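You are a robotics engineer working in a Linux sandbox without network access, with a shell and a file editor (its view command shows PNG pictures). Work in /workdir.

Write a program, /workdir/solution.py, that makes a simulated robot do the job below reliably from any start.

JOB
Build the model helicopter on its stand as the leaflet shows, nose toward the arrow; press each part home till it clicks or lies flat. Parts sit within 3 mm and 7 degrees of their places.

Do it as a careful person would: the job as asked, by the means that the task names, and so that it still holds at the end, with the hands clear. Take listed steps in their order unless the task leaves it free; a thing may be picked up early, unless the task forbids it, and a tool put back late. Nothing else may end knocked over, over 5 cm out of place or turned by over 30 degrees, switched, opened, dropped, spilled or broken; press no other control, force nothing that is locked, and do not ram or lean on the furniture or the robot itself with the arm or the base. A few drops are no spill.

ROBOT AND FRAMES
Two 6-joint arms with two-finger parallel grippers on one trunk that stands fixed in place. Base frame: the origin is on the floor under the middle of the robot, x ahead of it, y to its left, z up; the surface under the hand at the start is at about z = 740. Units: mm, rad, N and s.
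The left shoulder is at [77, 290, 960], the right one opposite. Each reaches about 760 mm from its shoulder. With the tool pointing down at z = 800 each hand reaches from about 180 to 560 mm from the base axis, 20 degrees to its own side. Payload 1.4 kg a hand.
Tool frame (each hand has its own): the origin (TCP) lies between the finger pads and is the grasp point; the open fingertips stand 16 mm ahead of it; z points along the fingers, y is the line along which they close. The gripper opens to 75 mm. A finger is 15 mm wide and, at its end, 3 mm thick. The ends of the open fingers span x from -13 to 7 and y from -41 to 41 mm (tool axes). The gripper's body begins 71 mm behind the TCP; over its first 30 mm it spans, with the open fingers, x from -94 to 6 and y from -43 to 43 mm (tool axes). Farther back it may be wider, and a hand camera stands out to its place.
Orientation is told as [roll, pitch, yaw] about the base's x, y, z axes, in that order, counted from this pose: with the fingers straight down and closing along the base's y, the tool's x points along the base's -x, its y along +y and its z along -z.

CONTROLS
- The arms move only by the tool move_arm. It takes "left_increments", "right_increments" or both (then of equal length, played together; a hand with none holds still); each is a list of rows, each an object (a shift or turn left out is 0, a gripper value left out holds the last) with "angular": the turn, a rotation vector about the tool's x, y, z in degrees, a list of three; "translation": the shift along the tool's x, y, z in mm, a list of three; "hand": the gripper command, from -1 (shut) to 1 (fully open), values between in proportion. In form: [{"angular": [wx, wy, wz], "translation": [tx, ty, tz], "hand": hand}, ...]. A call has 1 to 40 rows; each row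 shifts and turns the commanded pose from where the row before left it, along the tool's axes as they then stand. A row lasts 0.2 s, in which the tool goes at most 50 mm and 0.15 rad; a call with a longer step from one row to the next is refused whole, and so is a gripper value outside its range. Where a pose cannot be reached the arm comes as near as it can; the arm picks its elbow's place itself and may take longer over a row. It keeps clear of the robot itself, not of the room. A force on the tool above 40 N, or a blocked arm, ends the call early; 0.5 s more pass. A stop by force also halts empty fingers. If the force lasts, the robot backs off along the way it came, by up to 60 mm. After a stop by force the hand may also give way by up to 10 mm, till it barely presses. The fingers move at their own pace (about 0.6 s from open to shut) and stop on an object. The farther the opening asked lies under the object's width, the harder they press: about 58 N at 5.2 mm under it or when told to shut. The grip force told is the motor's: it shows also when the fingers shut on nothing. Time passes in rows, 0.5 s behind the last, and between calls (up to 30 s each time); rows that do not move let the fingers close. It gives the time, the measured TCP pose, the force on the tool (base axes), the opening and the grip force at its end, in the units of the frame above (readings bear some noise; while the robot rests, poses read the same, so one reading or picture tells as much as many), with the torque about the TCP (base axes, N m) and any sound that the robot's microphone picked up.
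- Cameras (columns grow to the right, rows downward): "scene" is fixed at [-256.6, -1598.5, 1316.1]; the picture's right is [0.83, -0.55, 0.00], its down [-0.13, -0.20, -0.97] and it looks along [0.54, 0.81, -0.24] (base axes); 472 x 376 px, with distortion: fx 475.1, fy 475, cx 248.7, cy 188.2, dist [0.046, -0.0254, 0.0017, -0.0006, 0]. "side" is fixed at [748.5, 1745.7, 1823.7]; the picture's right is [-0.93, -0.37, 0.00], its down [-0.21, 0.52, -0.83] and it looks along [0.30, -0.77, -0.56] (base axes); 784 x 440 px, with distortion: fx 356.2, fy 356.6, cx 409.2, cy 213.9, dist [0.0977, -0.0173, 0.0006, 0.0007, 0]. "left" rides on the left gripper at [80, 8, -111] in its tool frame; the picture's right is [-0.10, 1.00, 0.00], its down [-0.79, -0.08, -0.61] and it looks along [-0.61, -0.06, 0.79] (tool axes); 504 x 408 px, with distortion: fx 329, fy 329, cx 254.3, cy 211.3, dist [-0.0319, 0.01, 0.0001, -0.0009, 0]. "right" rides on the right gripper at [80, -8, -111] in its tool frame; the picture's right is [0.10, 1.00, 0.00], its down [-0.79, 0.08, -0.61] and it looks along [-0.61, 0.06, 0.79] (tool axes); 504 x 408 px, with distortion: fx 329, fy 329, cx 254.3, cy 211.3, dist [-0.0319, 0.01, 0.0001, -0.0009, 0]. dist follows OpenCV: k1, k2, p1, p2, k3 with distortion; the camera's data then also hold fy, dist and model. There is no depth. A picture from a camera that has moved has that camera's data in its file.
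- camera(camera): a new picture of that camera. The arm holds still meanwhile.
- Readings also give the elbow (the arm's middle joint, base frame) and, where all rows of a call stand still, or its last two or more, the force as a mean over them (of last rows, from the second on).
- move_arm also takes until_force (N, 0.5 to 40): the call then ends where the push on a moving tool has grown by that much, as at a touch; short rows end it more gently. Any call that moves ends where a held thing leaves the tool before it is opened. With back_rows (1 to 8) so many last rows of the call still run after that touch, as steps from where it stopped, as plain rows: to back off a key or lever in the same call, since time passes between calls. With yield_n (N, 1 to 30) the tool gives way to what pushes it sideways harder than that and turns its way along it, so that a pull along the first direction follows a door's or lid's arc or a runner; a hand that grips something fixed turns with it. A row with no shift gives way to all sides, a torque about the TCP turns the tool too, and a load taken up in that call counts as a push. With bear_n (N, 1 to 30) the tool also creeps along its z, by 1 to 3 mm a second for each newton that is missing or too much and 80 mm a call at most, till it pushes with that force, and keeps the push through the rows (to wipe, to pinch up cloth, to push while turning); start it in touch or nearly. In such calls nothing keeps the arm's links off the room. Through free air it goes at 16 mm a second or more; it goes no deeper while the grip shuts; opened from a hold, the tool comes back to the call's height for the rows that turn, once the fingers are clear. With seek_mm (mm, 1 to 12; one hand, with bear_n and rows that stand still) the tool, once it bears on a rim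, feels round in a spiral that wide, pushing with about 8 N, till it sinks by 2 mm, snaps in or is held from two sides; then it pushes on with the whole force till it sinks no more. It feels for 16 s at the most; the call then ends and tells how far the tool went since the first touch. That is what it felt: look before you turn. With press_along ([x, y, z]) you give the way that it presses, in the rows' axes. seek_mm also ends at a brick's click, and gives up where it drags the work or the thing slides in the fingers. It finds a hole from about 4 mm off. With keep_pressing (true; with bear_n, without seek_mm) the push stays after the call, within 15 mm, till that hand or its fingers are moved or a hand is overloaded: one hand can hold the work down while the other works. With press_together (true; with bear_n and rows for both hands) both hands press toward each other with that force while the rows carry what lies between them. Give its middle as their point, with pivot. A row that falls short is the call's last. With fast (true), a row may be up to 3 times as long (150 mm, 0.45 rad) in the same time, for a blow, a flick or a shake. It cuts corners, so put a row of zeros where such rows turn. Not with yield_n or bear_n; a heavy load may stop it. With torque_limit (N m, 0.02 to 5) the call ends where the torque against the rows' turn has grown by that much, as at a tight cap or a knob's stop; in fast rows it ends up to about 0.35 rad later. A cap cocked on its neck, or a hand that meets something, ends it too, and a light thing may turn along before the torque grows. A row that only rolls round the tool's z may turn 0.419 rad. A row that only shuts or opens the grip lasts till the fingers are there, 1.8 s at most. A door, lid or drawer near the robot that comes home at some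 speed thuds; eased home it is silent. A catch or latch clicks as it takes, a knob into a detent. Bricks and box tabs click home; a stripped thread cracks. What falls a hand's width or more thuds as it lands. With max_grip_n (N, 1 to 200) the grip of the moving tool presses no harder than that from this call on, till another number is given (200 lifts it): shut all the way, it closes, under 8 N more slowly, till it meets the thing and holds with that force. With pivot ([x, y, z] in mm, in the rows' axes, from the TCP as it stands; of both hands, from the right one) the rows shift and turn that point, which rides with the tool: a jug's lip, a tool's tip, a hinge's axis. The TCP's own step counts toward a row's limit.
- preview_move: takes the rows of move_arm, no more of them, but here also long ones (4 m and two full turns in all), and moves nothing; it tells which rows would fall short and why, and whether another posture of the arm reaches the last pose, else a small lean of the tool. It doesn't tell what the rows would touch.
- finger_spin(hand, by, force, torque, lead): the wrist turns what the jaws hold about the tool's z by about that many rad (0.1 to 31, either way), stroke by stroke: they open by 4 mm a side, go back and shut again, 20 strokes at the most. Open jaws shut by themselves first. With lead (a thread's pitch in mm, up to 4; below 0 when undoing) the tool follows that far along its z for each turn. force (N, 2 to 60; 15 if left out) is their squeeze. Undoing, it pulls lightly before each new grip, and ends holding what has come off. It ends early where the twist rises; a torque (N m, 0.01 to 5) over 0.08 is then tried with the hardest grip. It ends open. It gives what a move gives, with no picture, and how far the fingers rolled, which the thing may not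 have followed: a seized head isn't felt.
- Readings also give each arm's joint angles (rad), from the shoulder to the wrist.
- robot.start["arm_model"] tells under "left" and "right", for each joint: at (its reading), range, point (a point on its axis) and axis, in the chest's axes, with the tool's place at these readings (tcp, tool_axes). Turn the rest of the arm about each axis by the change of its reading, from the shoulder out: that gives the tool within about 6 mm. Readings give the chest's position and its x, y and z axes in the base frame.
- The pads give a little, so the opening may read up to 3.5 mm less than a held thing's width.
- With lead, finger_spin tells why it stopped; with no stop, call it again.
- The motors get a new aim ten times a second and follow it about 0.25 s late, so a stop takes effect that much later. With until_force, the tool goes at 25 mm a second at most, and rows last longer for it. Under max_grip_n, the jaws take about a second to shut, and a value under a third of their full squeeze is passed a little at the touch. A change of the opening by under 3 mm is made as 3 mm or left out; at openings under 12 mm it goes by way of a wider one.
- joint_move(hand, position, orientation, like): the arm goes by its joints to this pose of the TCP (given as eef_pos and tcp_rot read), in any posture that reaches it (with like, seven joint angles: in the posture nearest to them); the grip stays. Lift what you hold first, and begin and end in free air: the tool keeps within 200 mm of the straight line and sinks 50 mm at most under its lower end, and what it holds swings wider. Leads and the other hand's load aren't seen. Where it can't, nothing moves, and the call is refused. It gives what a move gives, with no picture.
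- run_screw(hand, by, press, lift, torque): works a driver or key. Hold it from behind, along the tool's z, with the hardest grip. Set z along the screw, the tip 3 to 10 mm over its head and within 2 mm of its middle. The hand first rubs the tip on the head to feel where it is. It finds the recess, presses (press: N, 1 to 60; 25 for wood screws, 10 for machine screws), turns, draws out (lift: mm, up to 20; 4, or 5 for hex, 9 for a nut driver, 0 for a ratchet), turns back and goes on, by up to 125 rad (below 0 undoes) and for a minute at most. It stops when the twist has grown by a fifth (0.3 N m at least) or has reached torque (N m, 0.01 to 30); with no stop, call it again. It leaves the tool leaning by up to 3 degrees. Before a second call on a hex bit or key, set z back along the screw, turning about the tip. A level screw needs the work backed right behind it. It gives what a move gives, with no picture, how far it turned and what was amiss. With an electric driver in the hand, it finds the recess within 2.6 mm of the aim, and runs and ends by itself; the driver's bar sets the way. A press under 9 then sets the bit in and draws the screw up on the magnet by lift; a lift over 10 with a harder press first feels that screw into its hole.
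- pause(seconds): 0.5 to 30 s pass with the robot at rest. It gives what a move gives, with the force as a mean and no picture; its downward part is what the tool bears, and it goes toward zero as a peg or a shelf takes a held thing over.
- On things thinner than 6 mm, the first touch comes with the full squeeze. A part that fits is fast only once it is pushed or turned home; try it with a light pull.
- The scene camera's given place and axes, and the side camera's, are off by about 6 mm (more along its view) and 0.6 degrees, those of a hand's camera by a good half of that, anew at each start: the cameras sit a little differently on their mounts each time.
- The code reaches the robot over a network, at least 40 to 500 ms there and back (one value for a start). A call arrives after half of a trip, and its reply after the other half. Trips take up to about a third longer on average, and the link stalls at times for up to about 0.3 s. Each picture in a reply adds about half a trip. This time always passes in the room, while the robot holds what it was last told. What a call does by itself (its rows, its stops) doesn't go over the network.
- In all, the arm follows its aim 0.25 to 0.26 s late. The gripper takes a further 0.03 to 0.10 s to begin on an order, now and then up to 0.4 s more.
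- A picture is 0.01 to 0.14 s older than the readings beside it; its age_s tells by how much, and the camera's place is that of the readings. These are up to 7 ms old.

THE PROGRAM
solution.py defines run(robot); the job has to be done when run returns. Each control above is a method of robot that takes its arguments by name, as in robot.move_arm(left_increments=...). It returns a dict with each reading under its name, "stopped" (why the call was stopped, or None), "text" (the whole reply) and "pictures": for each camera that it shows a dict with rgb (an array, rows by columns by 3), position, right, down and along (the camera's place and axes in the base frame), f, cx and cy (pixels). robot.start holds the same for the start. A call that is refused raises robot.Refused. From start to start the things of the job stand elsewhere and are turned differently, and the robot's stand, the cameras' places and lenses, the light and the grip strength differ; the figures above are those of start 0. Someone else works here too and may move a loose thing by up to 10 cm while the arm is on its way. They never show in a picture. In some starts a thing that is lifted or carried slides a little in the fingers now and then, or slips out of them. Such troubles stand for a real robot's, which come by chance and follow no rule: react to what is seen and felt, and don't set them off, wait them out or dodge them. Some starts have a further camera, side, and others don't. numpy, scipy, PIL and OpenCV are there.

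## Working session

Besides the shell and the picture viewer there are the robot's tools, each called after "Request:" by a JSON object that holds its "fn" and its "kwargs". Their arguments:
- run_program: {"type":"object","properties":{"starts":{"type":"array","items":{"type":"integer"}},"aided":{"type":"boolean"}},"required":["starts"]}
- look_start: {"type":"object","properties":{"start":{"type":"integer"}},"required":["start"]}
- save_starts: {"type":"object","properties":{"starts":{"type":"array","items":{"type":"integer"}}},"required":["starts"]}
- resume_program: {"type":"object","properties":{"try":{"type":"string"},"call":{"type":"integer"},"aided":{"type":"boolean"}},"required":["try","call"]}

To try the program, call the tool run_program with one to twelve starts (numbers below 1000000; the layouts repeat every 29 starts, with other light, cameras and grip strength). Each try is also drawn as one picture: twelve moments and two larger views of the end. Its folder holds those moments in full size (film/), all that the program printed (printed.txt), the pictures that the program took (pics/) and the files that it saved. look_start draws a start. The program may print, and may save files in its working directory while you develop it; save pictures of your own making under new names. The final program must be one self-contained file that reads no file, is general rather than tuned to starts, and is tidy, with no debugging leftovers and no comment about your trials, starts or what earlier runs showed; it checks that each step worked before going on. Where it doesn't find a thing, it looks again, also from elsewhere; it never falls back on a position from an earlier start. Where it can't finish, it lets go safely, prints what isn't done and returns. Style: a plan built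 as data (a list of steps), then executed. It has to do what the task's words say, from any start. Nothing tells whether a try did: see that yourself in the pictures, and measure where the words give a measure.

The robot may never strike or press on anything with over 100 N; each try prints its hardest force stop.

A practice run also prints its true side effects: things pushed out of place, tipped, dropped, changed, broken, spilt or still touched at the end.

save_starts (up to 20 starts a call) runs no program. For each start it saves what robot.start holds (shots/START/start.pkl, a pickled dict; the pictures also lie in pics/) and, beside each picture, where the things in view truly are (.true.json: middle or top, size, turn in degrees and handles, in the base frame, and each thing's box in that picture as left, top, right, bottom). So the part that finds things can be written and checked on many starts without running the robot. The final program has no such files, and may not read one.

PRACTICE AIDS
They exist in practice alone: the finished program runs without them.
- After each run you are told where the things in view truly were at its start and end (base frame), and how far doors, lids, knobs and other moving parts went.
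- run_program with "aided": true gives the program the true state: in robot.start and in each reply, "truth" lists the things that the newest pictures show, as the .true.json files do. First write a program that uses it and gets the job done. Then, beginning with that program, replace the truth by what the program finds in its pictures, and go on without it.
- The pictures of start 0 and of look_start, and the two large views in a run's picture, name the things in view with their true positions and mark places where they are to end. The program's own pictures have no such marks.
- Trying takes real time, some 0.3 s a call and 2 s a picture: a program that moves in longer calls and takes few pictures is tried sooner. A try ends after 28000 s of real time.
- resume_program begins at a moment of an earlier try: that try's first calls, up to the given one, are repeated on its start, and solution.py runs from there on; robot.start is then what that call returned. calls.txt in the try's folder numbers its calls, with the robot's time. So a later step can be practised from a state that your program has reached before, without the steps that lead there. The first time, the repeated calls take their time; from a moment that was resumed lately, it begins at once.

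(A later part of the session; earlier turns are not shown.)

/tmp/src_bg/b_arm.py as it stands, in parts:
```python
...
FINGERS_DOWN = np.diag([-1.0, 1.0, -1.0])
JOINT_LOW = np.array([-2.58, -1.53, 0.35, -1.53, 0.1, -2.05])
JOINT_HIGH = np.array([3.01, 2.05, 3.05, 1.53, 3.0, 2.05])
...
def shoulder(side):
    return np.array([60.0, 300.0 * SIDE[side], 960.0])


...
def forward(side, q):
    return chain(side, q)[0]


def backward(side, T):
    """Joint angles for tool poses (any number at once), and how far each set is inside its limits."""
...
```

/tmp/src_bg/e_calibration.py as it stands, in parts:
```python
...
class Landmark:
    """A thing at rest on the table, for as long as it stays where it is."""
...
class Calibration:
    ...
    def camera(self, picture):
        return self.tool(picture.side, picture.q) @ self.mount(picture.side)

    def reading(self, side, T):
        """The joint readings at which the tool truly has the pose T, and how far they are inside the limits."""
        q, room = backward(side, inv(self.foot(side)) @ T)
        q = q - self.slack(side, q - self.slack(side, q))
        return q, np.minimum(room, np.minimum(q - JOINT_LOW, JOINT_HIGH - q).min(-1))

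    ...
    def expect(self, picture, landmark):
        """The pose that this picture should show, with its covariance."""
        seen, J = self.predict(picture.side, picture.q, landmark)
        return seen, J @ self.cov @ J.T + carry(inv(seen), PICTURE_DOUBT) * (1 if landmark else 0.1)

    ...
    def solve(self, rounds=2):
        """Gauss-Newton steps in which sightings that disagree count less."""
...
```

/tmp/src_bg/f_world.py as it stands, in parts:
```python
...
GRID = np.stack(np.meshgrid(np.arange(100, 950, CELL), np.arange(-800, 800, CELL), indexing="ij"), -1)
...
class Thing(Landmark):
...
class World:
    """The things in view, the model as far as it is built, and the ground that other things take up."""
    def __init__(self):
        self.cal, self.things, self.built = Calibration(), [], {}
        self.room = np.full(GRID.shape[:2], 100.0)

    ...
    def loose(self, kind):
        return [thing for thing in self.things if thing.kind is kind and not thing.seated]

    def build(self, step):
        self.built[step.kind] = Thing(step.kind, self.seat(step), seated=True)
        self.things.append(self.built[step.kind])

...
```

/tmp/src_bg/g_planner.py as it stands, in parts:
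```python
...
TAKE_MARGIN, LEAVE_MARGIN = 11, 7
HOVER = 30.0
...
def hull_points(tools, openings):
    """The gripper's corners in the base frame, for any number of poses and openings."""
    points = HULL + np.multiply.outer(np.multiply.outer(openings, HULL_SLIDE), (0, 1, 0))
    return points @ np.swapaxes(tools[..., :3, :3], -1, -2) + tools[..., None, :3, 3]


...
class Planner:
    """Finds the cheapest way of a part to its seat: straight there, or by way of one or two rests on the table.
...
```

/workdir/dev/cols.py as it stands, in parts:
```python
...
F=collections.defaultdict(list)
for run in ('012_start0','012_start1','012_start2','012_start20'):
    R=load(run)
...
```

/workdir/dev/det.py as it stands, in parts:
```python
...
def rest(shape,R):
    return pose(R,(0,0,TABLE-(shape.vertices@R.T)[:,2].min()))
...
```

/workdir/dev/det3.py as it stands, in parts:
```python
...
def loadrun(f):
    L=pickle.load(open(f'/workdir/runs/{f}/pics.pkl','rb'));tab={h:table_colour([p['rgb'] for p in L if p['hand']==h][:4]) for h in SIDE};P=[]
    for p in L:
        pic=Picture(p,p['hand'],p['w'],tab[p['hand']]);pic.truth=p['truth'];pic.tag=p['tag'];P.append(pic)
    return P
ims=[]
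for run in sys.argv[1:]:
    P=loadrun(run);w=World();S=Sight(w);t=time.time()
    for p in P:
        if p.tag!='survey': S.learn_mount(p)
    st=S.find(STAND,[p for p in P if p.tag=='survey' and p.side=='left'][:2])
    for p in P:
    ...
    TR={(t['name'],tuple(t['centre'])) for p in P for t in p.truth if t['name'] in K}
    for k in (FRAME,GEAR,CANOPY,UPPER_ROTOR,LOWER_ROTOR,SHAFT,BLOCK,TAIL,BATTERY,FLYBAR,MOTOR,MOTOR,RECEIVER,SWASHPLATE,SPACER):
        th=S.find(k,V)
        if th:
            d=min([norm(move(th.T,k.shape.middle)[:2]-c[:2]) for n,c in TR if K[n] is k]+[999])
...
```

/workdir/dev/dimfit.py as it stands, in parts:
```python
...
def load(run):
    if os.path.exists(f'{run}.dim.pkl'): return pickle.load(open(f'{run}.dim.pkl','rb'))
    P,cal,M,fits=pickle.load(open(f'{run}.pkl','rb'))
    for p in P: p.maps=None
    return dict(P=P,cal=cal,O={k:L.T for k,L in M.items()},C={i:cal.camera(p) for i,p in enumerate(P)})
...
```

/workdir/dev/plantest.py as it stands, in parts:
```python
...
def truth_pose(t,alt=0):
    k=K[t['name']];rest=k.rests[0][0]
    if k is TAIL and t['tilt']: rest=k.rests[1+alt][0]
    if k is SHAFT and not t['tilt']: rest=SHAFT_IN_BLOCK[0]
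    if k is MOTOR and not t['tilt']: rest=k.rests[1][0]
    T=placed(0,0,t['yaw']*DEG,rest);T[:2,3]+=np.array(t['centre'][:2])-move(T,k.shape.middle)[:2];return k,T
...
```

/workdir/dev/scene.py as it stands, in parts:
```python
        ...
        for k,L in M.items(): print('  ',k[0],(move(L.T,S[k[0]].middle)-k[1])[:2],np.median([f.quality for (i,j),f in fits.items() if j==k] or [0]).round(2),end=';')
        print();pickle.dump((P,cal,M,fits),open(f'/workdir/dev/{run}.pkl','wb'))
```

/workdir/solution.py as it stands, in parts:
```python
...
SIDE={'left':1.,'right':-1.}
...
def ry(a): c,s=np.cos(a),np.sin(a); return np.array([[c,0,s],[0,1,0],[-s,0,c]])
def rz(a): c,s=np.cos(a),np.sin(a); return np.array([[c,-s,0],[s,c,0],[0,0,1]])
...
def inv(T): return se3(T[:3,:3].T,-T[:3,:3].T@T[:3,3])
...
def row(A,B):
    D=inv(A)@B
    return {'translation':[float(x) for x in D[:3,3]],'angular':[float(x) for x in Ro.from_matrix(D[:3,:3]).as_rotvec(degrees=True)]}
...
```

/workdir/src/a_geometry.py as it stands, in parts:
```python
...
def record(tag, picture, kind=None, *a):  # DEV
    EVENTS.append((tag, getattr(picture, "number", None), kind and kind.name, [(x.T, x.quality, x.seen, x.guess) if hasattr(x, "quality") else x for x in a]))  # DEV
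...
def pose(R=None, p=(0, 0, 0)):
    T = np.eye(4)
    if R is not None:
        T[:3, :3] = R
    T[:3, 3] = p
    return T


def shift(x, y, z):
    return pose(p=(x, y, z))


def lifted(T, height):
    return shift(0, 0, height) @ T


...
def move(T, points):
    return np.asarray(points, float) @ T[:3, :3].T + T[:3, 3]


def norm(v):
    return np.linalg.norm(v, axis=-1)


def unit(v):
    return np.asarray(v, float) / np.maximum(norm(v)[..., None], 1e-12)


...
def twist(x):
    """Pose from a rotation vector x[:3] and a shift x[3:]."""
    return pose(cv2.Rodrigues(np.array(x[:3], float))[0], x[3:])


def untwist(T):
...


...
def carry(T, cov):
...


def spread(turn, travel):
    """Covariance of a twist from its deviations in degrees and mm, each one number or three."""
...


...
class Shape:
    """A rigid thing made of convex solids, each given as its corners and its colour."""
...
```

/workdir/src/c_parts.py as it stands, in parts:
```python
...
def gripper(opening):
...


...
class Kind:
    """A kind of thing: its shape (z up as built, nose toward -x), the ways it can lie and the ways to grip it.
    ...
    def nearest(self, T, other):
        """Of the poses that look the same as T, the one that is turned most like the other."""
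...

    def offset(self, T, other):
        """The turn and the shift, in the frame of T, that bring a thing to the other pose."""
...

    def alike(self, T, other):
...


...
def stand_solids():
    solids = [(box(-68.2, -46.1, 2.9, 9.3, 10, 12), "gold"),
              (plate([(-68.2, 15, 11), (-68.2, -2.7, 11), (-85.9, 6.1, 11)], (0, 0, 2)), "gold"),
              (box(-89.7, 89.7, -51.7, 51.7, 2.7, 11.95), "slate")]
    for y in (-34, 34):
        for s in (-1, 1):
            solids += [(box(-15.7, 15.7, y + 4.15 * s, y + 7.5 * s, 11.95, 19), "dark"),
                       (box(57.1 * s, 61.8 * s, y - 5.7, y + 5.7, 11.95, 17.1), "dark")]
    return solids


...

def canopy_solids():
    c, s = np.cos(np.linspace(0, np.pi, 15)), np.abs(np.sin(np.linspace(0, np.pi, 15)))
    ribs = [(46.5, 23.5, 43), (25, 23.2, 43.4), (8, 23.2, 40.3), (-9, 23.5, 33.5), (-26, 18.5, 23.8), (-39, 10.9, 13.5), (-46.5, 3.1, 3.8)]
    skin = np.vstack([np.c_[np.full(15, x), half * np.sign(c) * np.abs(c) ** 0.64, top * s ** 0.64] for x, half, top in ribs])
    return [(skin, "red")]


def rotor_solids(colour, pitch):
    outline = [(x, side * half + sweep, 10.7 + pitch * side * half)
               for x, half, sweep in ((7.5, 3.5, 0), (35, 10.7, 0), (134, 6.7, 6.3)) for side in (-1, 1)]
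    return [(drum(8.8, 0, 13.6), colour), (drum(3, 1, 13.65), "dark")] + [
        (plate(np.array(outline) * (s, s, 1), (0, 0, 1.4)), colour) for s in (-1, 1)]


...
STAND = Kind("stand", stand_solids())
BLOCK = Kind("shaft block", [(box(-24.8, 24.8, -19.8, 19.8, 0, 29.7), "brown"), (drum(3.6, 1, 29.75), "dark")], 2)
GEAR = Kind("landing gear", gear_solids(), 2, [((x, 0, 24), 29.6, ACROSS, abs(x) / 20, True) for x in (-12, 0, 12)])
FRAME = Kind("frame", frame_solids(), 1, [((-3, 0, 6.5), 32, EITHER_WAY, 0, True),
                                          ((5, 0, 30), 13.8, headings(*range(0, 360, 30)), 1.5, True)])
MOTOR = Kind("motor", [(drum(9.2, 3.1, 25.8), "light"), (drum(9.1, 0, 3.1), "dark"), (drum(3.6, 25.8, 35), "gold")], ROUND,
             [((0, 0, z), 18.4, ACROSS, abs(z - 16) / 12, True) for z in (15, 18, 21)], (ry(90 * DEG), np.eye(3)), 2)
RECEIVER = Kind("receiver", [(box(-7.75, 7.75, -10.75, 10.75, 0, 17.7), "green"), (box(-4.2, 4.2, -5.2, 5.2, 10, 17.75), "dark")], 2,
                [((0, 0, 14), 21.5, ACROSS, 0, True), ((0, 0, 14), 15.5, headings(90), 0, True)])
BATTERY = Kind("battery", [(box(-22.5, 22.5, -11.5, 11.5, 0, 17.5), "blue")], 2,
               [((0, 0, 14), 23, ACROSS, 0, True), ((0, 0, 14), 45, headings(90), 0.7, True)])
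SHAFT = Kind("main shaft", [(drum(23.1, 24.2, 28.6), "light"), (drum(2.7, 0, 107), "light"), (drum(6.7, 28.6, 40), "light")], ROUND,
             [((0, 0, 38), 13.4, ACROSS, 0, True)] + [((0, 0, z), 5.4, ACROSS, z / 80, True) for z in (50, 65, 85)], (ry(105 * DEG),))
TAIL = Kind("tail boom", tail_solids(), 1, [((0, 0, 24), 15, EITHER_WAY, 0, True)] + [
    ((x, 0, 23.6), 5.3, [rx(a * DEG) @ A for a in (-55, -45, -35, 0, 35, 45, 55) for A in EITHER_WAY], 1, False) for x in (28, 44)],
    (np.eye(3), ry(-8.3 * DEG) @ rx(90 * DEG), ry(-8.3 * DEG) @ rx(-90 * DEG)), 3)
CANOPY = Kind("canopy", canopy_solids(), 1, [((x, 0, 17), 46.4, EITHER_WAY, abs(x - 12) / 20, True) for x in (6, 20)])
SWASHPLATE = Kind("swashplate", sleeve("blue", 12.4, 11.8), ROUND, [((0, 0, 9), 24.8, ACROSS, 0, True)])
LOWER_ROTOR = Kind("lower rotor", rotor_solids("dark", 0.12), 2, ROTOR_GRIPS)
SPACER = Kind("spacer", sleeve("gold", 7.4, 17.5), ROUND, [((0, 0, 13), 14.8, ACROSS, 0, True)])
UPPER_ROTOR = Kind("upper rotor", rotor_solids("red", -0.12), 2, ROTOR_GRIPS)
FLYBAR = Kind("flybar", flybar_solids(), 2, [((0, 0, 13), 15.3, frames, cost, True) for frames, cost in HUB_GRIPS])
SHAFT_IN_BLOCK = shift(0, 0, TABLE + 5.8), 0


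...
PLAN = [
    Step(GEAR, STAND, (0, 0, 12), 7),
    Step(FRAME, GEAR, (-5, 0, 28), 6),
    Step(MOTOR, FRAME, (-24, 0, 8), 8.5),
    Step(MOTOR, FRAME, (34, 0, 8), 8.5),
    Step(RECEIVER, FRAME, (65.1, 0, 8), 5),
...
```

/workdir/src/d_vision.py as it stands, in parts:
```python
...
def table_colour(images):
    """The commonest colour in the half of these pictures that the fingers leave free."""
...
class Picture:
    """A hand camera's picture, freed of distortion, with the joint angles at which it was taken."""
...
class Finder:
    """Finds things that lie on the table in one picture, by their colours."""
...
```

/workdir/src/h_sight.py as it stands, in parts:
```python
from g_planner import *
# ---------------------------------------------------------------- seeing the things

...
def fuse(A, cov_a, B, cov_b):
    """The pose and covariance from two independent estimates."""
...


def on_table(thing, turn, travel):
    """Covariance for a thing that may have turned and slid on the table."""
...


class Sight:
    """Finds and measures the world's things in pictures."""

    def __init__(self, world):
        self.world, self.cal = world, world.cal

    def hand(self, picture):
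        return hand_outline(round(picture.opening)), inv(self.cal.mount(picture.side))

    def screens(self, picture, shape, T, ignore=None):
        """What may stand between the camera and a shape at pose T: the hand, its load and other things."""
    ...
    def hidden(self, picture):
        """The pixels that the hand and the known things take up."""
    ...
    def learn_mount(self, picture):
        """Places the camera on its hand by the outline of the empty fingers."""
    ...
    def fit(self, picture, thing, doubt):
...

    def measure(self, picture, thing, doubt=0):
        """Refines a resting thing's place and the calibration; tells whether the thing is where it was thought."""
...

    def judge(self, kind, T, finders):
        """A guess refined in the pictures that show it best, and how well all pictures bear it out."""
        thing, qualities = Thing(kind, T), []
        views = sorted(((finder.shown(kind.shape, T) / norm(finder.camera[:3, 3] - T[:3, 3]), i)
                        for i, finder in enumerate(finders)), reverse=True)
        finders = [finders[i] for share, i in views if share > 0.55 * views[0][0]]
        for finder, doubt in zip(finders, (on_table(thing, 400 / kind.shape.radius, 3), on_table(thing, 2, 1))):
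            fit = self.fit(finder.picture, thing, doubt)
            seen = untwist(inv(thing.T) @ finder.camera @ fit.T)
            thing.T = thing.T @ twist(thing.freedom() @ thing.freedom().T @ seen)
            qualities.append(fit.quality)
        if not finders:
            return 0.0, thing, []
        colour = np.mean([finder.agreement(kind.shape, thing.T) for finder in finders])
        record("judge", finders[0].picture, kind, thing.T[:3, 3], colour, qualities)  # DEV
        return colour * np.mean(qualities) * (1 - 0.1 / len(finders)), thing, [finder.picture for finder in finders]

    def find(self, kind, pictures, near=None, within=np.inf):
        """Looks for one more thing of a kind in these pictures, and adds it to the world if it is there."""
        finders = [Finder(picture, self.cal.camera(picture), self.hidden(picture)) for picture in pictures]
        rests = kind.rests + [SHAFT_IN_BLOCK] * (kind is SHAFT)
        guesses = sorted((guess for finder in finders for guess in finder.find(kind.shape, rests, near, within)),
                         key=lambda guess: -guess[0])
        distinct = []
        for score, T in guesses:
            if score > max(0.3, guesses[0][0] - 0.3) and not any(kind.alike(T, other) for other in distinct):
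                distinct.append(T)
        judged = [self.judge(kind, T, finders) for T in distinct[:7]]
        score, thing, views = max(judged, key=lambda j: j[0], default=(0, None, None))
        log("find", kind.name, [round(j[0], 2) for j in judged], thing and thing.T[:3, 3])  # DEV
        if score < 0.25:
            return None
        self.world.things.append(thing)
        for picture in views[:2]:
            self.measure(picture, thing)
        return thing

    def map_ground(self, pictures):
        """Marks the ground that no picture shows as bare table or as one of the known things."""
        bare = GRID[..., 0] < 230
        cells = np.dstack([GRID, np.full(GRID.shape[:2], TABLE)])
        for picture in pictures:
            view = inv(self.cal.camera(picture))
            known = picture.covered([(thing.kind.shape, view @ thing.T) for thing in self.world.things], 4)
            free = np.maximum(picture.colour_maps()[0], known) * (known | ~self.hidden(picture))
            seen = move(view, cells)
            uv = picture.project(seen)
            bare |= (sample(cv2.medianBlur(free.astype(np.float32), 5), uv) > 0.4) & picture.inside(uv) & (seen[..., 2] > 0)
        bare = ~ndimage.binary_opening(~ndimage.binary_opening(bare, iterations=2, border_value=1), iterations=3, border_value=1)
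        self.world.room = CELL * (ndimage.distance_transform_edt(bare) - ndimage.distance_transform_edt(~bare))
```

View /workdir/v/a.png

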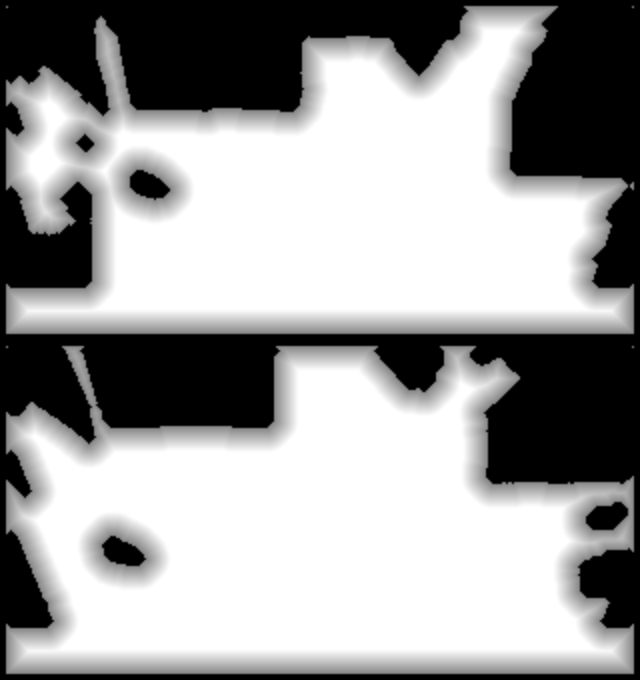

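```bash
cd /workdir; cat > /tmp/c.py <<'E'
import pickle,cv2,numpy as np
L=sum((pickle.load(open(f'/workdir/runs/012_start{s}/pics.pkl','rb')) for s in (0,1,2,20)),[]);ims=[]
for p in L:
    for t in p['truth']:
        if t['name']=='canopy' and 'box' in t:
            b=t['box'];s=max(b[2]-b[0],b[3]-b[1])
            if s>75 and b[0]>0 and b[1]>0 and b[2]<500 and b[3]<400:
                c=((b[0]+b[2])/2,(b[1]+b[3])/2);im=cv2.getRectSubPix(p['rgb'][:,:,::-1].copy(),(int(s*1.3),int(s*1.3)),c);ims.append((s,cv2.resize(im,(330,330),interpolation=cv2.INTER_CUBIC)[::-1,::-1]))
ims=[i for s,i in sorted(ims,key=lambda a:-a[0])][:8]
while len(ims)%4: ims.append(ims[0]*0)
cv2.imwrite('/workdir/v/a.png',np.vstack([np.hstack(ims[i:i+4]) for i in range(0,len(ims),4)]));print(len(ims))
E
python /tmp/c.py
```

```text
Traceback (most recent call last):
  File "/tmp/c.py", line 11, in <module>
    cv2.imwrite('/workdir/v/a.png',np.vstack([np.hstack(ims[i:i+4]) for i in range(0,len(ims),4)]));print(len(ims))
                                   ~~~~~~~~~^^^^^^^^^^^^^^^^^^^^^^^^^^^^^^^^^^^^^^^^^^^^^^^^^^^^^^
ValueError: need at least one array to concatenate
```

```bash
cd /workdir; cat > /tmp/c.py <<'E'
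import sys;sys.path.insert(0,'/workdir/src')
from h_sight import *
L=sum((pickle.load(open(f'/workdir/runs/012_start{s}/pics.pkl','rb')) for s in (0,1,2,20)),[]);ims=[]
for p in L:
    for t in p['truth']:
        if t['name']=='canopy':
            X=np.array([p['right'],p['down'],p['along']])@(np.array(t['centre'])-p['position']);c=X[:2]/X[2]*329+(254,211);s=93*329/X[2]
            if 60<c[0]<440 and 40<c[1]<220 and X[2]>0: im=cv2.getRectSubPix(p['rgb'][:,:,::-1].copy(),(int(s*1.6),int(s*1.6)),tuple(c));ims.append((s,cv2.resize(im,(330,330),interpolation=cv2.INTER_CUBIC)[::-1,::-1]))
ims=[i for s,i in sorted(ims,key=lambda a:-a[0])][:8]
while len(ims)%4: ims.append(ims[0]*0)
cv2.imwrite('/workdir/v/a.png',np.vstack([np.hstack(ims[i:i+4]) for i in range(0,len(ims),4)]));print(len(ims))
E
python /tmp/c.py
```

```text
8
```

View /workdir/v/a.png

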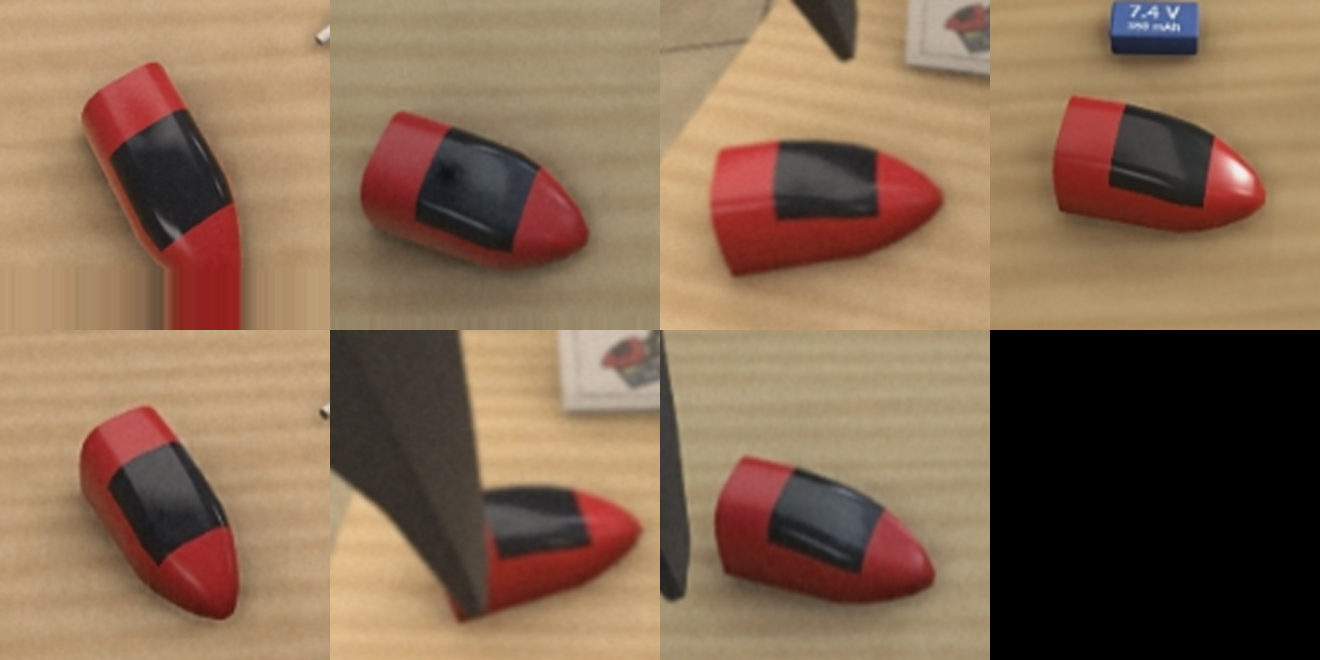

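```bash
cd /workdir; python - <<'E'
s=open('src/c_parts.py').read()
a=s.index('def canopy_solids');b=s.index('def rotor_solids')
s=s[:a]+'''def canopy_solids(W=(-21, 22, 0.54)):
    ribs = np.array([(-46.5, 3.1, 3.8), (-39, 10.9, 13.5), (-26, 18.5, 23.8), (-9, 23.3, 33.5), (8, 23.3, 40.3),
                     (25, 23.3, 43.2), (46.5, 23.3, 43.2)])

    def skin(stations, start, count, proud):
        c, s = np.cos(np.linspace(start, np.pi - start, count)), np.abs(np.sin(np.linspace(start, np.pi - start, count)))
        return np.vstack([np.c_[np.full(count, x), (np.interp(x, *ribs.T[:2]) + proud) * np.sign(c) * np.abs(c) ** 0.64,
                                (np.interp(x, *ribs.T[::2]) + proud) * s ** 0.64] for x in stations])

    return [(skin(ribs[:, 0], 0, 15, 0), "red"), (skin((W[0], -9, 8, W[1]), W[2], 11, 0.3), "dark")]


'''+s[b:]
s=s.replace('''(box(-89.7, 89.7, -51.7, 51.7, 2.7, 11.95), "slate")]''','''(box(-89.7, 89.7, -51.7, 51.7, 2.7, 11.95), "slate"), (box(-70, 70, -32, 32, 0, 2.7), "dark")]''')
s=s.replace('''SHAFT_IN_BLOCK = shift(0, 0, TABLE + 5.8), 0
''','''IN_BLOCK = shift(0, 0, 5.8)
BLOCK_WITH_SHAFT = Kind("shaft in its block", BLOCK.shape.pieces + [(move(IN_BLOCK, c), colour) for c, colour in SHAFT.shape.pieces], 2)
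''')
open('src/c_parts.py','w').write(s)
s=open('src/h_sight.py').read()
a=s.index('    def find(self');b=s.index('    def map_ground')
s=s[:a]+'''    def find(self, kinds, pictures, near=None, within=np.inf):
        """Looks for one more thing of one of these kinds, and adds it to the world if it is there."""
        finders = [Finder(picture, self.cal.camera(picture), self.hidden(picture)) for picture in pictures]
        judged = []
        for kind in kinds:
            guesses = [guess for finder in finders for guess in finder.find(kind.shape, kind.rests, near, within)]
            guesses.sort(key=lambda guess: -guess[0])
            distinct = []
            for score, T in guesses:
                if score > max(0.3, guesses[0][0] - 0.3) and not any(kind.alike(T, other) for other in distinct):
                    distinct.append(T)
            judged += [self.judge(kind, T, finders) for T in distinct[:7]]
        score, thing, views = max(judged, key=lambda j: j[0], default=(0, None, None))
        log("find", thing and thing.kind.name, " ".join("%.2f" % j[0] for j in judged), thing and thing.T[:3, 3])  # DEV
        if score < 0.25:
            return None
        for picture in views[:2]:
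            self.measure(picture, thing)
        if thing.kind is BLOCK_WITH_SHAFT:
            self.world.things.append(Thing(BLOCK, thing.T))
            thing = Thing(SHAFT, thing.T @ IN_BLOCK)
        self.world.things.append(thing)
        return thing

'''+s[b:]
s=s.replace('''        bare = ~ndimage.binary_opening(~ndimage.binary_opening(bare, iterations=2, border_value=1), iterations=3, border_value=1)
''','''        for size, operation in ((5, cv2.MORPH_OPEN), (7, cv2.MORPH_CLOSE)):
            bare = cv2.morphologyEx(bare.astype(np.uint8), operation, np.ones((size, size), np.uint8)) > 0
''')
open('src/h_sight.py','w').write(s)
s=open('dev/plantest.py').read()
s=s.replace("SHAFT_IN_BLOCK[0]","lifted(IN_BLOCK,TABLE)")
open('dev/plantest.py','w').write(s)
s=open('dev/det3.py').read()
s=s.replace("S.find(STAND,","S.find([STAND],").replace("LOWER_ROTOR,SHAFT,BLOCK,","LOWER_ROTOR,BLOCK,SHAFT,").replace("        th=S.find(k,V)\n","        if k is SHAFT and w.loose(k): continue\n        th=S.find([k]+[BLOCK_WITH_SHAFT]*(k is BLOCK),V);k=th and th.kind\n")
s=s.replace("ims=[]\nfor run in sys.argv[1:]:","ims=[]\nfor run in sys.argv[1:]*(__name__=='__main__'):").replace("cv2.imwrite(","if ims: cv2.imwrite(")
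open('dev/det3.py','w').write(s)
E
cat > /tmp/c.py <<'E'
import sys;sys.path.insert(0,'/workdir/dev')
from det3 import *
cases=[]
for run in ('012_start0','012_start1','012_start2','012_start20'):
    P=loadrun(run);w=World();S=Sight(w)
    for p in P:
        if p.tag!='survey': S.learn_mount(p)
    st=S.find([STAND],[p for p in P if p.tag=='survey' and p.side=='left'][:2])
    for p in P:
        if p.tag=='stand': S.measure(p,st)
    c=S.find([CANOPY],[p for p in P if p.tag=='survey'])
    for p in P:
        f=S.fit(p,c,on_table(c,3,2))
        if f.seen>40 and f.quality>.3: cases.append((p,f.T,S.screens(p,CANOPY.shape,f.T,c)))
print(len(cases))
def score(W):
    sh=Shape(canopy_solids(W));F=[Fit(p,sh,T,spread(.5,.7),o) for p,T,o in cases];return sum(f.quality*f.seen for f in F)/sum(f.seen for f in F)
W=[-21,22,.54]
for i,vals in ((0,(-24,-23,-22,-21,-20,-19,-18)),(1,(19,20,21,22,23,24)),(2,(.4,.45,.5,.55,.6,.65,.7)))*2:
    r=[score(W[:i]+[v]+W[i+1:]) for v in vals];W[i]=vals[np.argmax(r)];print(W,['%.3f'%x for x in r])
E
python /tmp/c.py; cat /tmp/p1.txt | tail -12
```

```text
    0 find stand 0.57 [467.3 -12.8 740. ]
    0 find canopy 0.33 0.60 0.18 0.20 0.17 0.20 0.07 [476.7 426.6 740. ]
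    0 find stand 0.45 0.44 0.36 [478.9  67.2 740. ]
    0 find canopy 0.61 0.08 0.14 0.13 0.60 0.18 0.12 [387.8 435.  740. ]
    0 find stand 0.37 0.38 [370.6  98.  740. ]
    0 find canopy 0.56 0.56 0.18 0.21 0.18 0.08 0.07 [588.8 510.6 740. ]
    0 find stand 0.47 0.51 [375.5 101.2 740. ]
    0 find canopy 0.56 0.07 0.08 0.03 0.03 [408.8 483.  740. ]
15
[-19, 22, 0.54] ['0.730', '0.729', '0.727', '0.748', '0.814', '0.821', '0.746']
[-19, 22, 0.54] ['0.727', '0.751', '0.814', '0.821', '0.755', '0.729']
[-19, 22, 0.65] ['0.823', '0.817', '0.812', '0.829', '0.912', '0.917', '0.876']
[-19, 22, 0.65] ['0.824', '0.824', '0.824', '0.840', '0.911', '0.917', '0.843']
[-19, 22, 0.65] ['0.816', '0.834', '0.906', '0.917', '0.855', '0.828']
[-19, 22, 0.65] ['0.823', '0.817', '0.812', '0.829', '0.912', '0.917', '0.876']
0 5s 
1 6s space?
2 9s 
3 8s 
4 12s 
7 10s 
8 12s motor 17(r+40s-18 r+40 l+45 l-45)
9 6s 
13 10s lower 12(l+40 l+40 r+4 r+4)
14 8s 
15 66s [10:upper 17<18 SW:r+29/t29@91 r+35 r+35 r+19 r+19]
16 12s upper 13(SW:r+29/t-29@68 r+40 r+40)
```

```bash
cd /workdir; python - <<'E'
s=open('src/c_parts.py').read()
s=s.replace("def canopy_solids(W=(-21, 22, 0.54)):","def canopy_solids():").replace("skin((W[0], -9, 8, W[1]), W[2], 11, 0.3)","skin((-19.4, -9, 8, 21.6), 0.63, 11, 0.3)")
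open('src/c_parts.py','w').write(s)
s=open('src/f_world.py').read()
s=s.replace("self.room = np.full(GRID.shape[:2], 100.0)","self.room, self.safe_height = np.full(GRID.shape[:2], 100.0), TABLE + 140")
open('src/f_world.py','w').write(s)
E
cat > src/i_hand.py <<'E'
from h_sight import *
# ---------------------------------------------------------------- moving a hand

PARKED = np.array([-0.7, -0.3, 2.0, 1.3, np.pi / 2, 0])
GRIP_FORCE = 40


class Trouble(Exception):
    """A move did not go as planned."""


class Held:
    """A part in a hand; grip is the tool's pose in the part's frame, doubt the covariance of the part's pose."""

    def __init__(self, side, kind, grip, doubt, width, fits):
        self.side, self.kind, self.grip, self.doubt, self.width, self.fits = side, kind, grip, doubt, width, fits
        self.quality = 0.0


class Hand:
    def __init__(self, robot, side, world):
        self.robot, self.side, self.world, self.cal = robot, side, world, world.cal
        self.held, self.parked, self.sounds = None, False, ""
        self.table = table_colour([robot.start["pictures"][side]["rgb"]])
        self.note(robot.start)

    def note(self, reply):
        side = self.side
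        R = Rotation.from_euler("xyz", reply[side + "_tcp_rot"]).as_matrix() @ FINGERS_DOWN
        self.reading = pose(R, reply[side + "_eef_pos"])
        self.q, self.opening = backward(side, self.reading)[0], max(0.0, reply[side + "_gripper_width"])
        self.force = np.array(reply.get(side + "_mean force", reply[side + "_contact_force"]))
        self.stopped = reply.get("stopped")
        CLOCK[0] = reply["time"]  # DEV
        for line in reply["text"].split("\n"):  # DEV
            if line and not line.startswith(("left", "right", "time", "chest", "stopped in row")) or "stopped in" in line and "as much as" not in line: log("   >", line[:260])  # DEV

    @property
    def T(self):
        return self.cal.tool(self.side, self.q)

    def play(self, rows, **options):
        for first in range(0, len(rows), 40):
            self.note(self.robot.move_arm(**{self.side + "_increments": rows[first:first + 40]}, **options))
            if self.stopped:
                return

    def follow(self, postures, pace=45.0, **options):
        """Goes in straight lines through the poses of these joint readings, by so many mm a row."""
        rows, last = [], self.reading
        for goal in (forward(self.side, q) for q in postures):
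            way, start = untwist(inv(last) @ goal), last
            count = int(max(norm(way[3:]) / pace, norm(way[:3]) / (0.0031 * pace))) + 1
            for i in range(count):
                step = untwist(inv(last) @ start @ twist(way * (i + 1) / count))
                rows.append({"angular": (step[:3] / DEG).tolist(), "translation": step[3:].tolist()})
                last = last @ twist(step)
        self.parked = False
        self.play(rows, **options)

    def posture(self, T):
        return np.clip(self.cal.reading(self.side, T)[0], JOINT_LOW, JOINT_HIGH)

    def line(self, T, pace=12.0, **options):
        self.follow([self.posture(T)], pace, **options)

    def miss(self, T):
        return (T - self.T)[:3, 3]

    def home_in(self, T, across, upright):
        """Corrects for the joints' give until the tool is this near to a pose."""
        for _ in range(5):
            miss = self.miss(T)
            if norm(miss[:2]) < across and abs(miss[2]) < upright and norm(untwist(inv(self.T) @ T)[:3]) < 0.8 * DEG:
                break
            self.line(lifted(T, -0.4 * miss[2]))

    def bodies(self, q, opening):
        T = self.cal.tool(self.side, q)
        return [(gripper(round(opening)), T)] + ([(self.held.kind.shape, T @ inv(self.held.grip))] if self.held else [])

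    def outline(self, q, opening):
        return np.vstack([move(T, shape.vertices) for shape, T in self.bodies(q, opening)])

    def raised(self, q, height, inward):
        """A posture like q with everything above a height, drawn toward the shoulder by a share of the rise."""
        T, rise = forward(self.side, q), max(0, height - self.outline(q, self.opening)[:, 2].min())
        back = unit((shoulder(self.side) - T[:3, 3]) * (1, 1, 0))
        q = backward(self.side, shift(*(rise * (UP + inward * back))) @ T)[0] if rise else q
        return np.clip(q, JOINT_LOW + (0.02, 0.02, 0.12, 0.02, 0.02, 0.02), JOINT_HIGH - 0.02)

    def route(self, goal, opening):
        """Postures from here to a goal by the lowest way that keeps clear of everything."""
        def gap(q):
            return min(self.world.gap(shape, T, 22) for shape, T in self.bodies(q, opening))

        ends = [(forward(self.side, q)[:3, 3], gap(q), self.outline(q, opening)[:, 2].min()) for q in (self.q, goal)]
        crowding = max(self.world.crowding(self.outline(q, opening)) for q in (self.q, goal))
        best = np.inf, []
        for height, inward in product(np.arange(self.world.safe_height, TABLE + 260, 35), (0.1, 0.6, 1.3)):
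            corners = [self.q, self.raised(self.q, height, inward), self.raised(goal, height, inward), goal]
            legs = [np.linspace(a, b, int(np.abs((b - a) * (1.6, 1.6, 1.3, 1, 1, 1)).max() / 0.075) + 2)[1:]
                    for a, b in zip(corners, corners[1:])]
            cost = (height - self.world.safe_height) / 400
            for q in np.vstack(legs):
                points, place = self.outline(q, opening), forward(self.side, q)[:3, 3]
                wanted = min([22] + [there + 0.15 * norm(place - end) - 1.5 for end, there, _ in ends])
                floor = min([self.world.safe_height - 12] + [low + 0.4 * norm((place - end)[:2]) - 4 for end, _, low in ends])
                cost += (max(0, wanted - gap(q)) / 3) ** 2 + (max(0, floor - points[:, 2].min()) / 10) ** 2
                cost += 0.2 * max(0, self.world.crowding(points) - crowding)
                if cost > best[0]:
                    break
            best = min(best, (cost, list(np.vstack(legs))), key=lambda option: option[0])
            if best[0] < 0.1 + (height - self.world.safe_height) / 400:
                break
        if best[0] > 1: log("route cost", best[0])  # DEV
        return best[1]

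    def travel(self, T, opening=None):
        goal = self.posture(T)
        if opening is not None and opening < self.opening - 3:
            self.open(opening)
        near = norm(self.miss(T)) < 12 and np.abs(goal - self.q).max() < 0.15
        self.follow([goal] if near else self.route(goal, self.opening))
        if self.stopped:
            raise Trouble("the %s hand met something on its way" % self.side)
        if opening is not None and opening > self.opening + 3:
            self.open(opening)
        if norm(self.miss(T)) > 5:
            self.line(T)

    def park(self):
        if not self.parked:
            self.travel(self.cal.tool(self.side, PARKED))
            self.parked = True

    def open(self, width):
        self.play([{"hand": float(np.clip(width / 37.5 - 1, -1, 1))}])

    def shut(self):
        self.play([{"hand": -1.0}], max_grip_n=GRIP_FORCE)

    def picture(self):
        """A picture from the hand at rest."""
        for _ in range(4):
            data = self.robot.camera(camera=self.side)["pictures"][self.side]
            picture = Picture(data, self.side, self.opening, self.table, self.held)
            if norm(forward(self.side, picture.q)[:3, 3] - self.reading[:3, 3]) < 0.6:
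                break
            log("moving", norm(forward(self.side, picture.q)[:3, 3] - self.reading[:3, 3]))  # DEV
            self.note(self.robot.pause(seconds=0.5))
        picture.number = len(SHOTS); SHOTS.append(dict(data=data, side=self.side, opening=self.opening, table=self.table, time=CLOCK[0]))  # DEV
        return picture

    def bear(self, force, rows=4, **options):
        """Presses straight down with a force, which stays on until it is eased."""
        self.play([{}] * rows, bear_n=force, press_along=(-self.T[2, :3]).tolist(), **options)
SHOTS = []  # DEV
E
cat > src/j_job.py <<'E'
from i_hand import *
# ---------------------------------------------------------------- the job

# Tool poses from which the left hand overlooks its half of the table: x, y, z, heading and lean; the right one mirrors them.
OVERLOOKS = [(240, 130, 980, 0, 0), (390, 110, 970, 0, 0), (490, 110, 950, -10, 12), (490, 400, 950, 10, 12),
             (390, 430, 970, 0, 0), (240, 440, 980, 0, 0)]
SEARCH_ORDER = [[FRAME], [GEAR], [CANOPY], [UPPER_ROTOR], [LOWER_ROTOR], [BLOCK, BLOCK_WITH_SHAFT], [SHAFT], [TAIL],
                [BATTERY], [FLYBAR], [MOTOR], [MOTOR], [RECEIVER], [SWASHPLATE], [SPACER]]


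class Builder:
    def __init__(self, robot):
        self.robot, self.world = robot, World()
        self.cal, self.sight = self.world.cal, Sight(self.world)
        self.hands = {side: Hand(robot, side, self.world) for side in SIDE}

    def use(self, side):
        """One hand at work, with the other out of its way."""
        for hand in self.hands.values():
            if hand.side != side:
                hand.park()
        return self.hands[side]

    def holder(self):
        return next((hand for hand in self.hands.values() if hand.held), None)

    # ---- looking round

    def overlook(self, hand, places):
        pictures, s = [], SIDE[hand.side]
        for x, y, z, heading, lean in places:
            hand.travel(pose(rz(s * heading * DEG) @ ry(-lean * DEG) @ FINGERS_DOWN, (x, s * y, z)), 75)
            pictures.append(hand.picture())
        return pictures

    def viewpoints(self, hand, point, distances):
        """Postures from which the hand's camera has a point in plain view, with the gripper clear of the table."""
        mount, toward = self.cal.mount(hand.side), point - shoulder(hand.side)
        sight = mount[:3, :3] @ (0, -0.25, 0.97)
        tools = []
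        for heading, lean, distance in product(np.arange(-100, 101, 20), (-25, -10, 5, 20, 35), distances):
            R = rz(np.arctan2(toward[1], toward[0]) + heading * DEG) @ ry(-lean * DEG) @ FINGERS_DOWN
            tools.append(pose(R, point - R @ (mount[:3, 3] + distance * sight)))
        tools = np.array(tools)
        postures, room = self.cal.reading(hand.side, tools)
        points = hull_points(tools, 75.0)
        good = (room > 0.1) & (points[..., 2].min(1) > self.world.safe_height - 5) & (self.world.crowding(points) < 0.3)
        good &= (points[..., 0] < 640 + 0.6 * (points[..., 2] - TABLE)).all(1)
        return list(postures[good])

    def calibrate(self, hand, stand):
        """Looks at the stand from postures that differ as much as they can."""
        postures = self.viewpoints(hand, stand.T[:3, 3], (260, 320))
        chosen = [postures[len(postures) // 2]]
        while len(chosen) < 6:
            chosen.append(max(postures, key=lambda q: norm(np.array(chosen) - q).min()))
        for q, opening in zip(sorted(chosen, key=lambda q: q[5]), (75, 50, 26, 12, 50, 75)):
            hand.travel(self.cal.tool(hand.side, q), opening)
            picture = hand.picture()
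            self.sight.learn_mount(picture)
            self.sight.measure(picture, stand)

    def survey(self):
        pictures, stand = [], None
        for side in SIDE:
            hand = self.use(side)
            own = self.overlook(hand, OVERLOOKS[::-1])
            hand.table = table_colour([picture.rgb for picture in own])
            for picture in own:
                picture.table = hand.table
            self.sight.learn_mount(own[0])
            stand = stand or self.sight.find([STAND], own[-3:])
            self.calibrate(hand, stand)
            pictures += own
        self.world.built[STAND], stand.seated = stand, True
        for kinds in SEARCH_ORDER:
            if kinds != [SHAFT] or not self.world.loose(SHAFT):
                self.sight.find(kinds, pictures)
        self.sight.map_ground(pictures)
        self.world.safe_height = TABLE + 65

    def confirm(self, hand, part):
        """Whether a loose part is where it was thought to be; if not, it is looked for nearby."""
        picture, before = hand.picture(), part.T
        if self.sight.measure(picture, part):
            return norm(part.kind.offset(before, part.T)[3:]) < 8
        log("not there")  # DEV
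        self.world.things.remove(part)
        self.sight.find([part.kind], [picture], before[:3, 3], 130)
        return False

    def search(self, kind):
        for side in SIDE:
            if self.sight.find([kind], self.overlook(self.use(side), OVERLOOKS)):
                return
        raise Trouble("the %s is nowhere to be seen" % kind.name)

    # ---- handling

    def approach(self, side, part, tool):
        """Goes over a tool pose at a part and looks; gives how the part's place was corrected, or None."""
        hand, before, above = self.use(side), part.T, lifted(tool, HOVER)
        hand.travel(above, next((w for w in (75, 55, 40) if self.world.gap(gripper(w), above, 7) >= 7), 25))
        return part.kind.nearest(part.T, before) @ inv(before) if self.confirm(hand, part) else None

    def swing(self, part, swing):
        hand, correction = self.hands[swing.side], self.approach(swing.side, part, swing.tool)
        if correction is not None:
            hand.open(0)
            hand.line(lifted(correction @ swing.tool, 2), until_force=8)
            hand.home_in(correction @ swing.tool, 2, 1.5)
            hand.line(correction @ swing.end, 8, until_force=12)
            log("swung", hand.miss(correction @ swing.end), hand.stopped)  # DEV
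            hand.line(lifted(hand.T, HOVER))
            self.world.things.remove(part)
            hand.open(75)
            self.sight.find([part.kind], [hand.picture()], part.T[:3, 3], 100)

    def take(self, part, pick):
        hand, correction = self.hands[pick.side], self.approach(pick.side, part, pick.tool)
        if correction is None:
            return
        tool = correction @ pick.tool
        hand.open(pick.opening)
        hand.home_in(lifted(tool, HOVER), 1.5, 6)
        hand.line(tool, until_force=10)
        log("down", hand.miss(tool), hand.stopped, hand.force)  # DEV
        hand.home_in(tool, 1.2, 1.2)
        hand.shut()
        log("shut", hand.miss(tool), "width", hand.opening, pick.width, hand.force)  # DEV
        picture = hand.picture()
        part.T = correction @ pick.part
        if not self.sight.measure_grip(picture, part, pick, hand):
            hand.open(pick.opening)
        else:
            self.world.things.remove(part)
        hand.line(lifted(hand.T, HOVER))

    def leave(self, pick):
        hand = self.hands[pick.side]
        hand.travel(lifted(pick.tool, 20))
        if not self.check_grip(hand, hand.picture()):
            return
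        kind, tool = hand.held.kind, pick.part @ hand.held.grip
        hand.line(lifted(tool, 6))
        hand.line(lifted(tool, -5), 2, until_force=4)
        log("set down", hand.miss(tool), hand.stopped, hand.force)  # DEV
        hand.open(hand.opening + TAKE_MARGIN)
        hand.held, part = None, Thing(kind, pick.part)
        self.world.things.append(part)
        hand.line(lifted(hand.T, HOVER))
        self.confirm(hand, part)

    def check_grip(self, hand, picture):
        """Whether the part still sits in the hand about as it did."""
        before = hand.held.grip
        if hand.opening < hand.held.width - 4.5:
            log("lost")  # DEV
            hand.held = None
            return False
        self.sight.follow_grip(picture, hand.held)
        change = hand.held.kind.offset(inv(before), inv(hand.held.grip))
        log("in hand", change[:3] / DEG, change[3:], "q", hand.held.quality)  # DEV
        return norm(change[:3]) < 6 * DEG and norm(change[3:]) < 4

    def seat(self, step, pick):
        hand, world = self.hands[pick.side], self.world
        hand.travel(lifted(pick.tool, step.entry + 6))
        picture = hand.picture()
        if not self.check_grip(hand, picture):
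            return False
        seat = step.kind.nearest(self.sight.locate(picture, world.built[step.host]) @ step.seat, pick.part)
        tool = seat @ hand.held.grip
        hand.line(lifted(tool, step.entry + 3))
        hand.home_in(lifted(tool, step.entry + 3), 0.6, 2)
        log("above", -hand.miss(tool))  # DEV
        hand.line(lifted(tool, -3), 2, until_force=5)
        log("touch", -hand.miss(tool), hand.stopped and 1, hand.force)  # DEV
        picture = hand.picture()
        self.check_grip(hand, picture)
        log("seen", untwist(inv(step.kind.nearest(self.sight.locate(picture, world.built[step.host]) @ step.seat, seat)) @ hand.T @ inv(hand.held.grip)) / ([DEG] * 3 + [1] * 3))  # DEV
        if -hand.miss(tool)[2] > step.entry - 2.5:
            hand.bear(12, seek_mm=3)
            log("seek", -hand.miss(tool), hand.stopped, hand.force)  # DEV
        for force in (10, 18, 28):
            hand.bear(force, 6)
            log("press", force, -hand.miss(tool), hand.stopped, hand.force)  # DEV
        hand.bear(2, 6)
        log("eased", -hand.miss(tool), hand.force)  # DEV
        hand.open(hand.opening + LEAVE_MARGIN)
        hand.held = None
        hand.line(lifted(hand.T, step.entry + 15))
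        world.build(step)
        hand.open(60)
        picture = hand.picture()
        host = self.sight.locate(picture, world.built[step.host])
        log("RESULT", step.kind.name, step.kind.offset(host @ step.seat, self.sight.locate(picture, world.built[step.kind], 3)) / ([DEG] * 3 + [1] * 3))  # DEV
        return True

    # ---- the steps

    def act(self, step, part, moves):
        """Makes the first of the moves; tells whether that seated the part."""
        log(step.kind.name, describe(moves))  # DEV
        if not moves:
            raise Trouble("no way was found to bring the %s to its place" % step.kind.name)
        if isinstance(moves[0], Swing):
            self.swing(part, moves[0])
        elif part:
            self.take(part, moves[0])
        elif moves[0].station.seat:
            return self.seat(step, moves[0])
        else:
            self.leave(moves[0])
        return False

    def do(self, step):
        for _ in range(14):
            if self.holder():
                part, (_, moves) = None, Planner(self.world, step, held=self.holder().held).solve()
            else:
                if not self.world.loose(step.kind):
                    self.search(step.kind)
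                part, (_, moves) = min(((part, Planner(self.world, step, part).solve()) for part in self.world.loose(step.kind)),
                                       key=lambda way: way[1][0])
            if self.act(step, part, moves):
                return
        raise Trouble("the %s would not go into its place" % step.kind.name)


def describe(moves):  # DEV
    lean = lambda T: '%+d' % (np.degrees(np.arccos(-T[2, 2])) * (-1 if T[2, 0] > 0 else 1)) + ('/t%d' % np.degrees(np.arcsin(T[2, 1])) if abs(T[2, 1]) > .05 else '')  # DEV
    return ' '.join('SW:' + a.side[0] + lean(a.tool) if isinstance(a, Swing) else a.side[0] + lean(a.tool) + ('s%d' % (a.skew / DEG) if a.skew else '') + 'w%d' % a.width for a in moves)  # DEV


def run(robot):
    builder = Builder(robot)
    try:
        builder.survey()
        for step in PLAN[:STEPS]:
            builder.do(step)
    except Trouble as trouble:
        print("Not done:", trouble)
    except Exception:  # DEV
        import traceback; traceback.print_exc(file=__import__("sys").stdout)  # DEV
    pickle.dump((SHOTS, EVENTS), open("log.pkl", "wb")); log("cpu", time.process_time())  # DEV
STEPS = 6  # DEV
E
python - <<'E'
s=open('src/h_sight.py').read()
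s=s.replace('''    def judge(self''','''    def measure_grip(self, picture, part, pick, hand):
        """Notes how a part that still rests on the table sits between the shut fingers; tells whether it does."""
        if abs(picture.opening - pick.width + 1) > 3.5 + 25 * abs(pick.skew):
            return False
        T, cov = self.cal.expect(picture, Landmark(part.T))
        in_jaws = carry(pick.grip, spread([1.5, 4, 1.5], [2.5, 0.4, 2.5]))
        T, cov = fuse(inv(pick.grip @ self.cal.mount(hand.side)), in_jaws + on_table(part, 20 * abs(pick.skew), 0),
                      T, cov + on_table(part, 1.5 + 200 * abs(pick.skew), 1.5) + spread(40 * abs(pick.tool[2, 1]) / pick.width, 0.3))
        fit = Fit(picture, part.kind.shape, T, cov, self.screens(picture, part.kind.shape, T, part))
        record("grip", picture, part.kind, fit)  # DEV
        hand.held = Held(hand.side, part.kind, inv(self.cal.mount(hand.side) @ fit.T), fit.cov, picture.opening, pick.fits)
        hand.held.quality = fit.quality
        log("grip", untwist(inv(pick.grip) @ hand.held.grip) / ([DEG] * 3 + [1] * 3), "q", fit.quality, int(fit.seen))  # DEV
        return True

    def follow_grip(self, picture, held):
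        """Brings a held part's place in the hand up to date."""
        shape, mount = held.kind.shape, self.cal.mount(held.side)
        T = inv(held.grip @ mount)
        screens = self.screens(picture, shape, T, held)
        fit, slid = (Fit(picture, shape, T, held.doubt + carry(held.grip, play), screens)
                     for play in (spread([0.3, 0.7, 0.3], [0.3, 0.1, 0.3]), spread([1.5, 8, 3], [3, 0.3, 3])))
        if slid.quality > fit.quality + 0.08:
            fit = slid
        record("held", picture, held.kind, fit)  # DEV
        held.grip, held.quality = inv(mount @ fit.T), fit.quality

    def locate(self, picture, thing, play=1.0):
        """Where this picture shows a part of the model, for the hand that took it."""
        stand = self.world.built[STAND]
        T, cov = self.cal.expect(picture, stand)
        within = inv(stand.T) @ thing.T
        T, cov = T @ within, carry(inv(within), cov) + spread(play * np.array([0.4, 0.4, 1]), play * np.array([1, 1, 0.6]))
        fit = Fit(picture, thing.kind.shape, T, cov, self.screens(picture, thing.kind.shape, T, thing))
        record("locate", picture, thing.kind, fit)  # DEV
        log("   locate", thing.kind.name, untwist(inv(T) @ fit.T) / ([DEG] * 3 + [1] * 3), "q", fit.quality, int(fit.seen))  # DEV
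        return self.cal.camera(picture) @ fit.T

    def judge(self''')
s=s.replace("from g_planner import *\n","from g_planner import *\n")
s=s.replace('''class Sight:''','''class Held:
    """A part in a hand; grip is the tool's pose in the part's frame, doubt the covariance of the part's pose."""

    def __init__(self, side, kind, grip, doubt, width, fits):
        self.side, self.kind, self.grip, self.doubt, self.width, self.fits = side, kind, grip, doubt, width, fits
        self.quality = 0.0


class Sight:''')
open('src/h_sight.py','w').write(s)
s=open('src/i_hand.py').read()
a=s.index('class Held');b=s.index('class Hand:')
open('src/i_hand.py','w').write(s[:a]+s[b:])
E
cat > build.py <<'E'
"""python build.py [final] [extra.py]: concatenates src/*.py into solution.py"""
import glob,sys,re
final='final' in sys.argv;out=[]
for f in sorted(glob.glob('/workdir/src/[a-z]_*.py')):
    L=[l for l in open(f).read().split('\n') if not re.match(r'from [a-z]_\w+ import \*',l) and not(final and l.rstrip().endswith('# DEV'))]
    out.append('\n'.join(L).strip('\n'))
s='\n\n\n'.join(out)+'\n'
s=re.sub(r'\n{4,}','\n\n\n',s)
for a in sys.argv[1:]:
    if a.endswith('.py'): s+='\n'+open(a).read()
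    elif '=' in a: s+=a+'\n'
compile(s,'s','exec');open('/workdir/solution.py','w').write(s);print(len(s.split('\n')),'lines')
E
python build.py; cat /tmp/p1.txt | tail -9
```

```text
1638 lines
8 12s motor 17(r+40s-18 r+40 l+45 l-45)
9 6s 
13 10s lower 12(l+40 l+40 r+4 r+4)
14 8s 
15 66s [10:upper 17<18 SW:r+29/t29@91 r+35 r+35 r+19 r+19]
16 12s upper 13(SW:r+29/t-29@68 r+40 r+40)
17 39s lower 13(SW:l-29/t28@139 l+40 l+40); upper 23(SW:r+35/t-34@112 r+45 r+45)
19 24s [1:upper 23<inf SW:r+35/t-34@119 r+40 r+40 r+25 r+25]; lower 14(SW:l+35/t-34@140 l+45 l+45); upper 14(r+19b r+19b r+25 r+25)
20 14s lower 12(SW:l-29/t-28@91 l+35 l+35)
```

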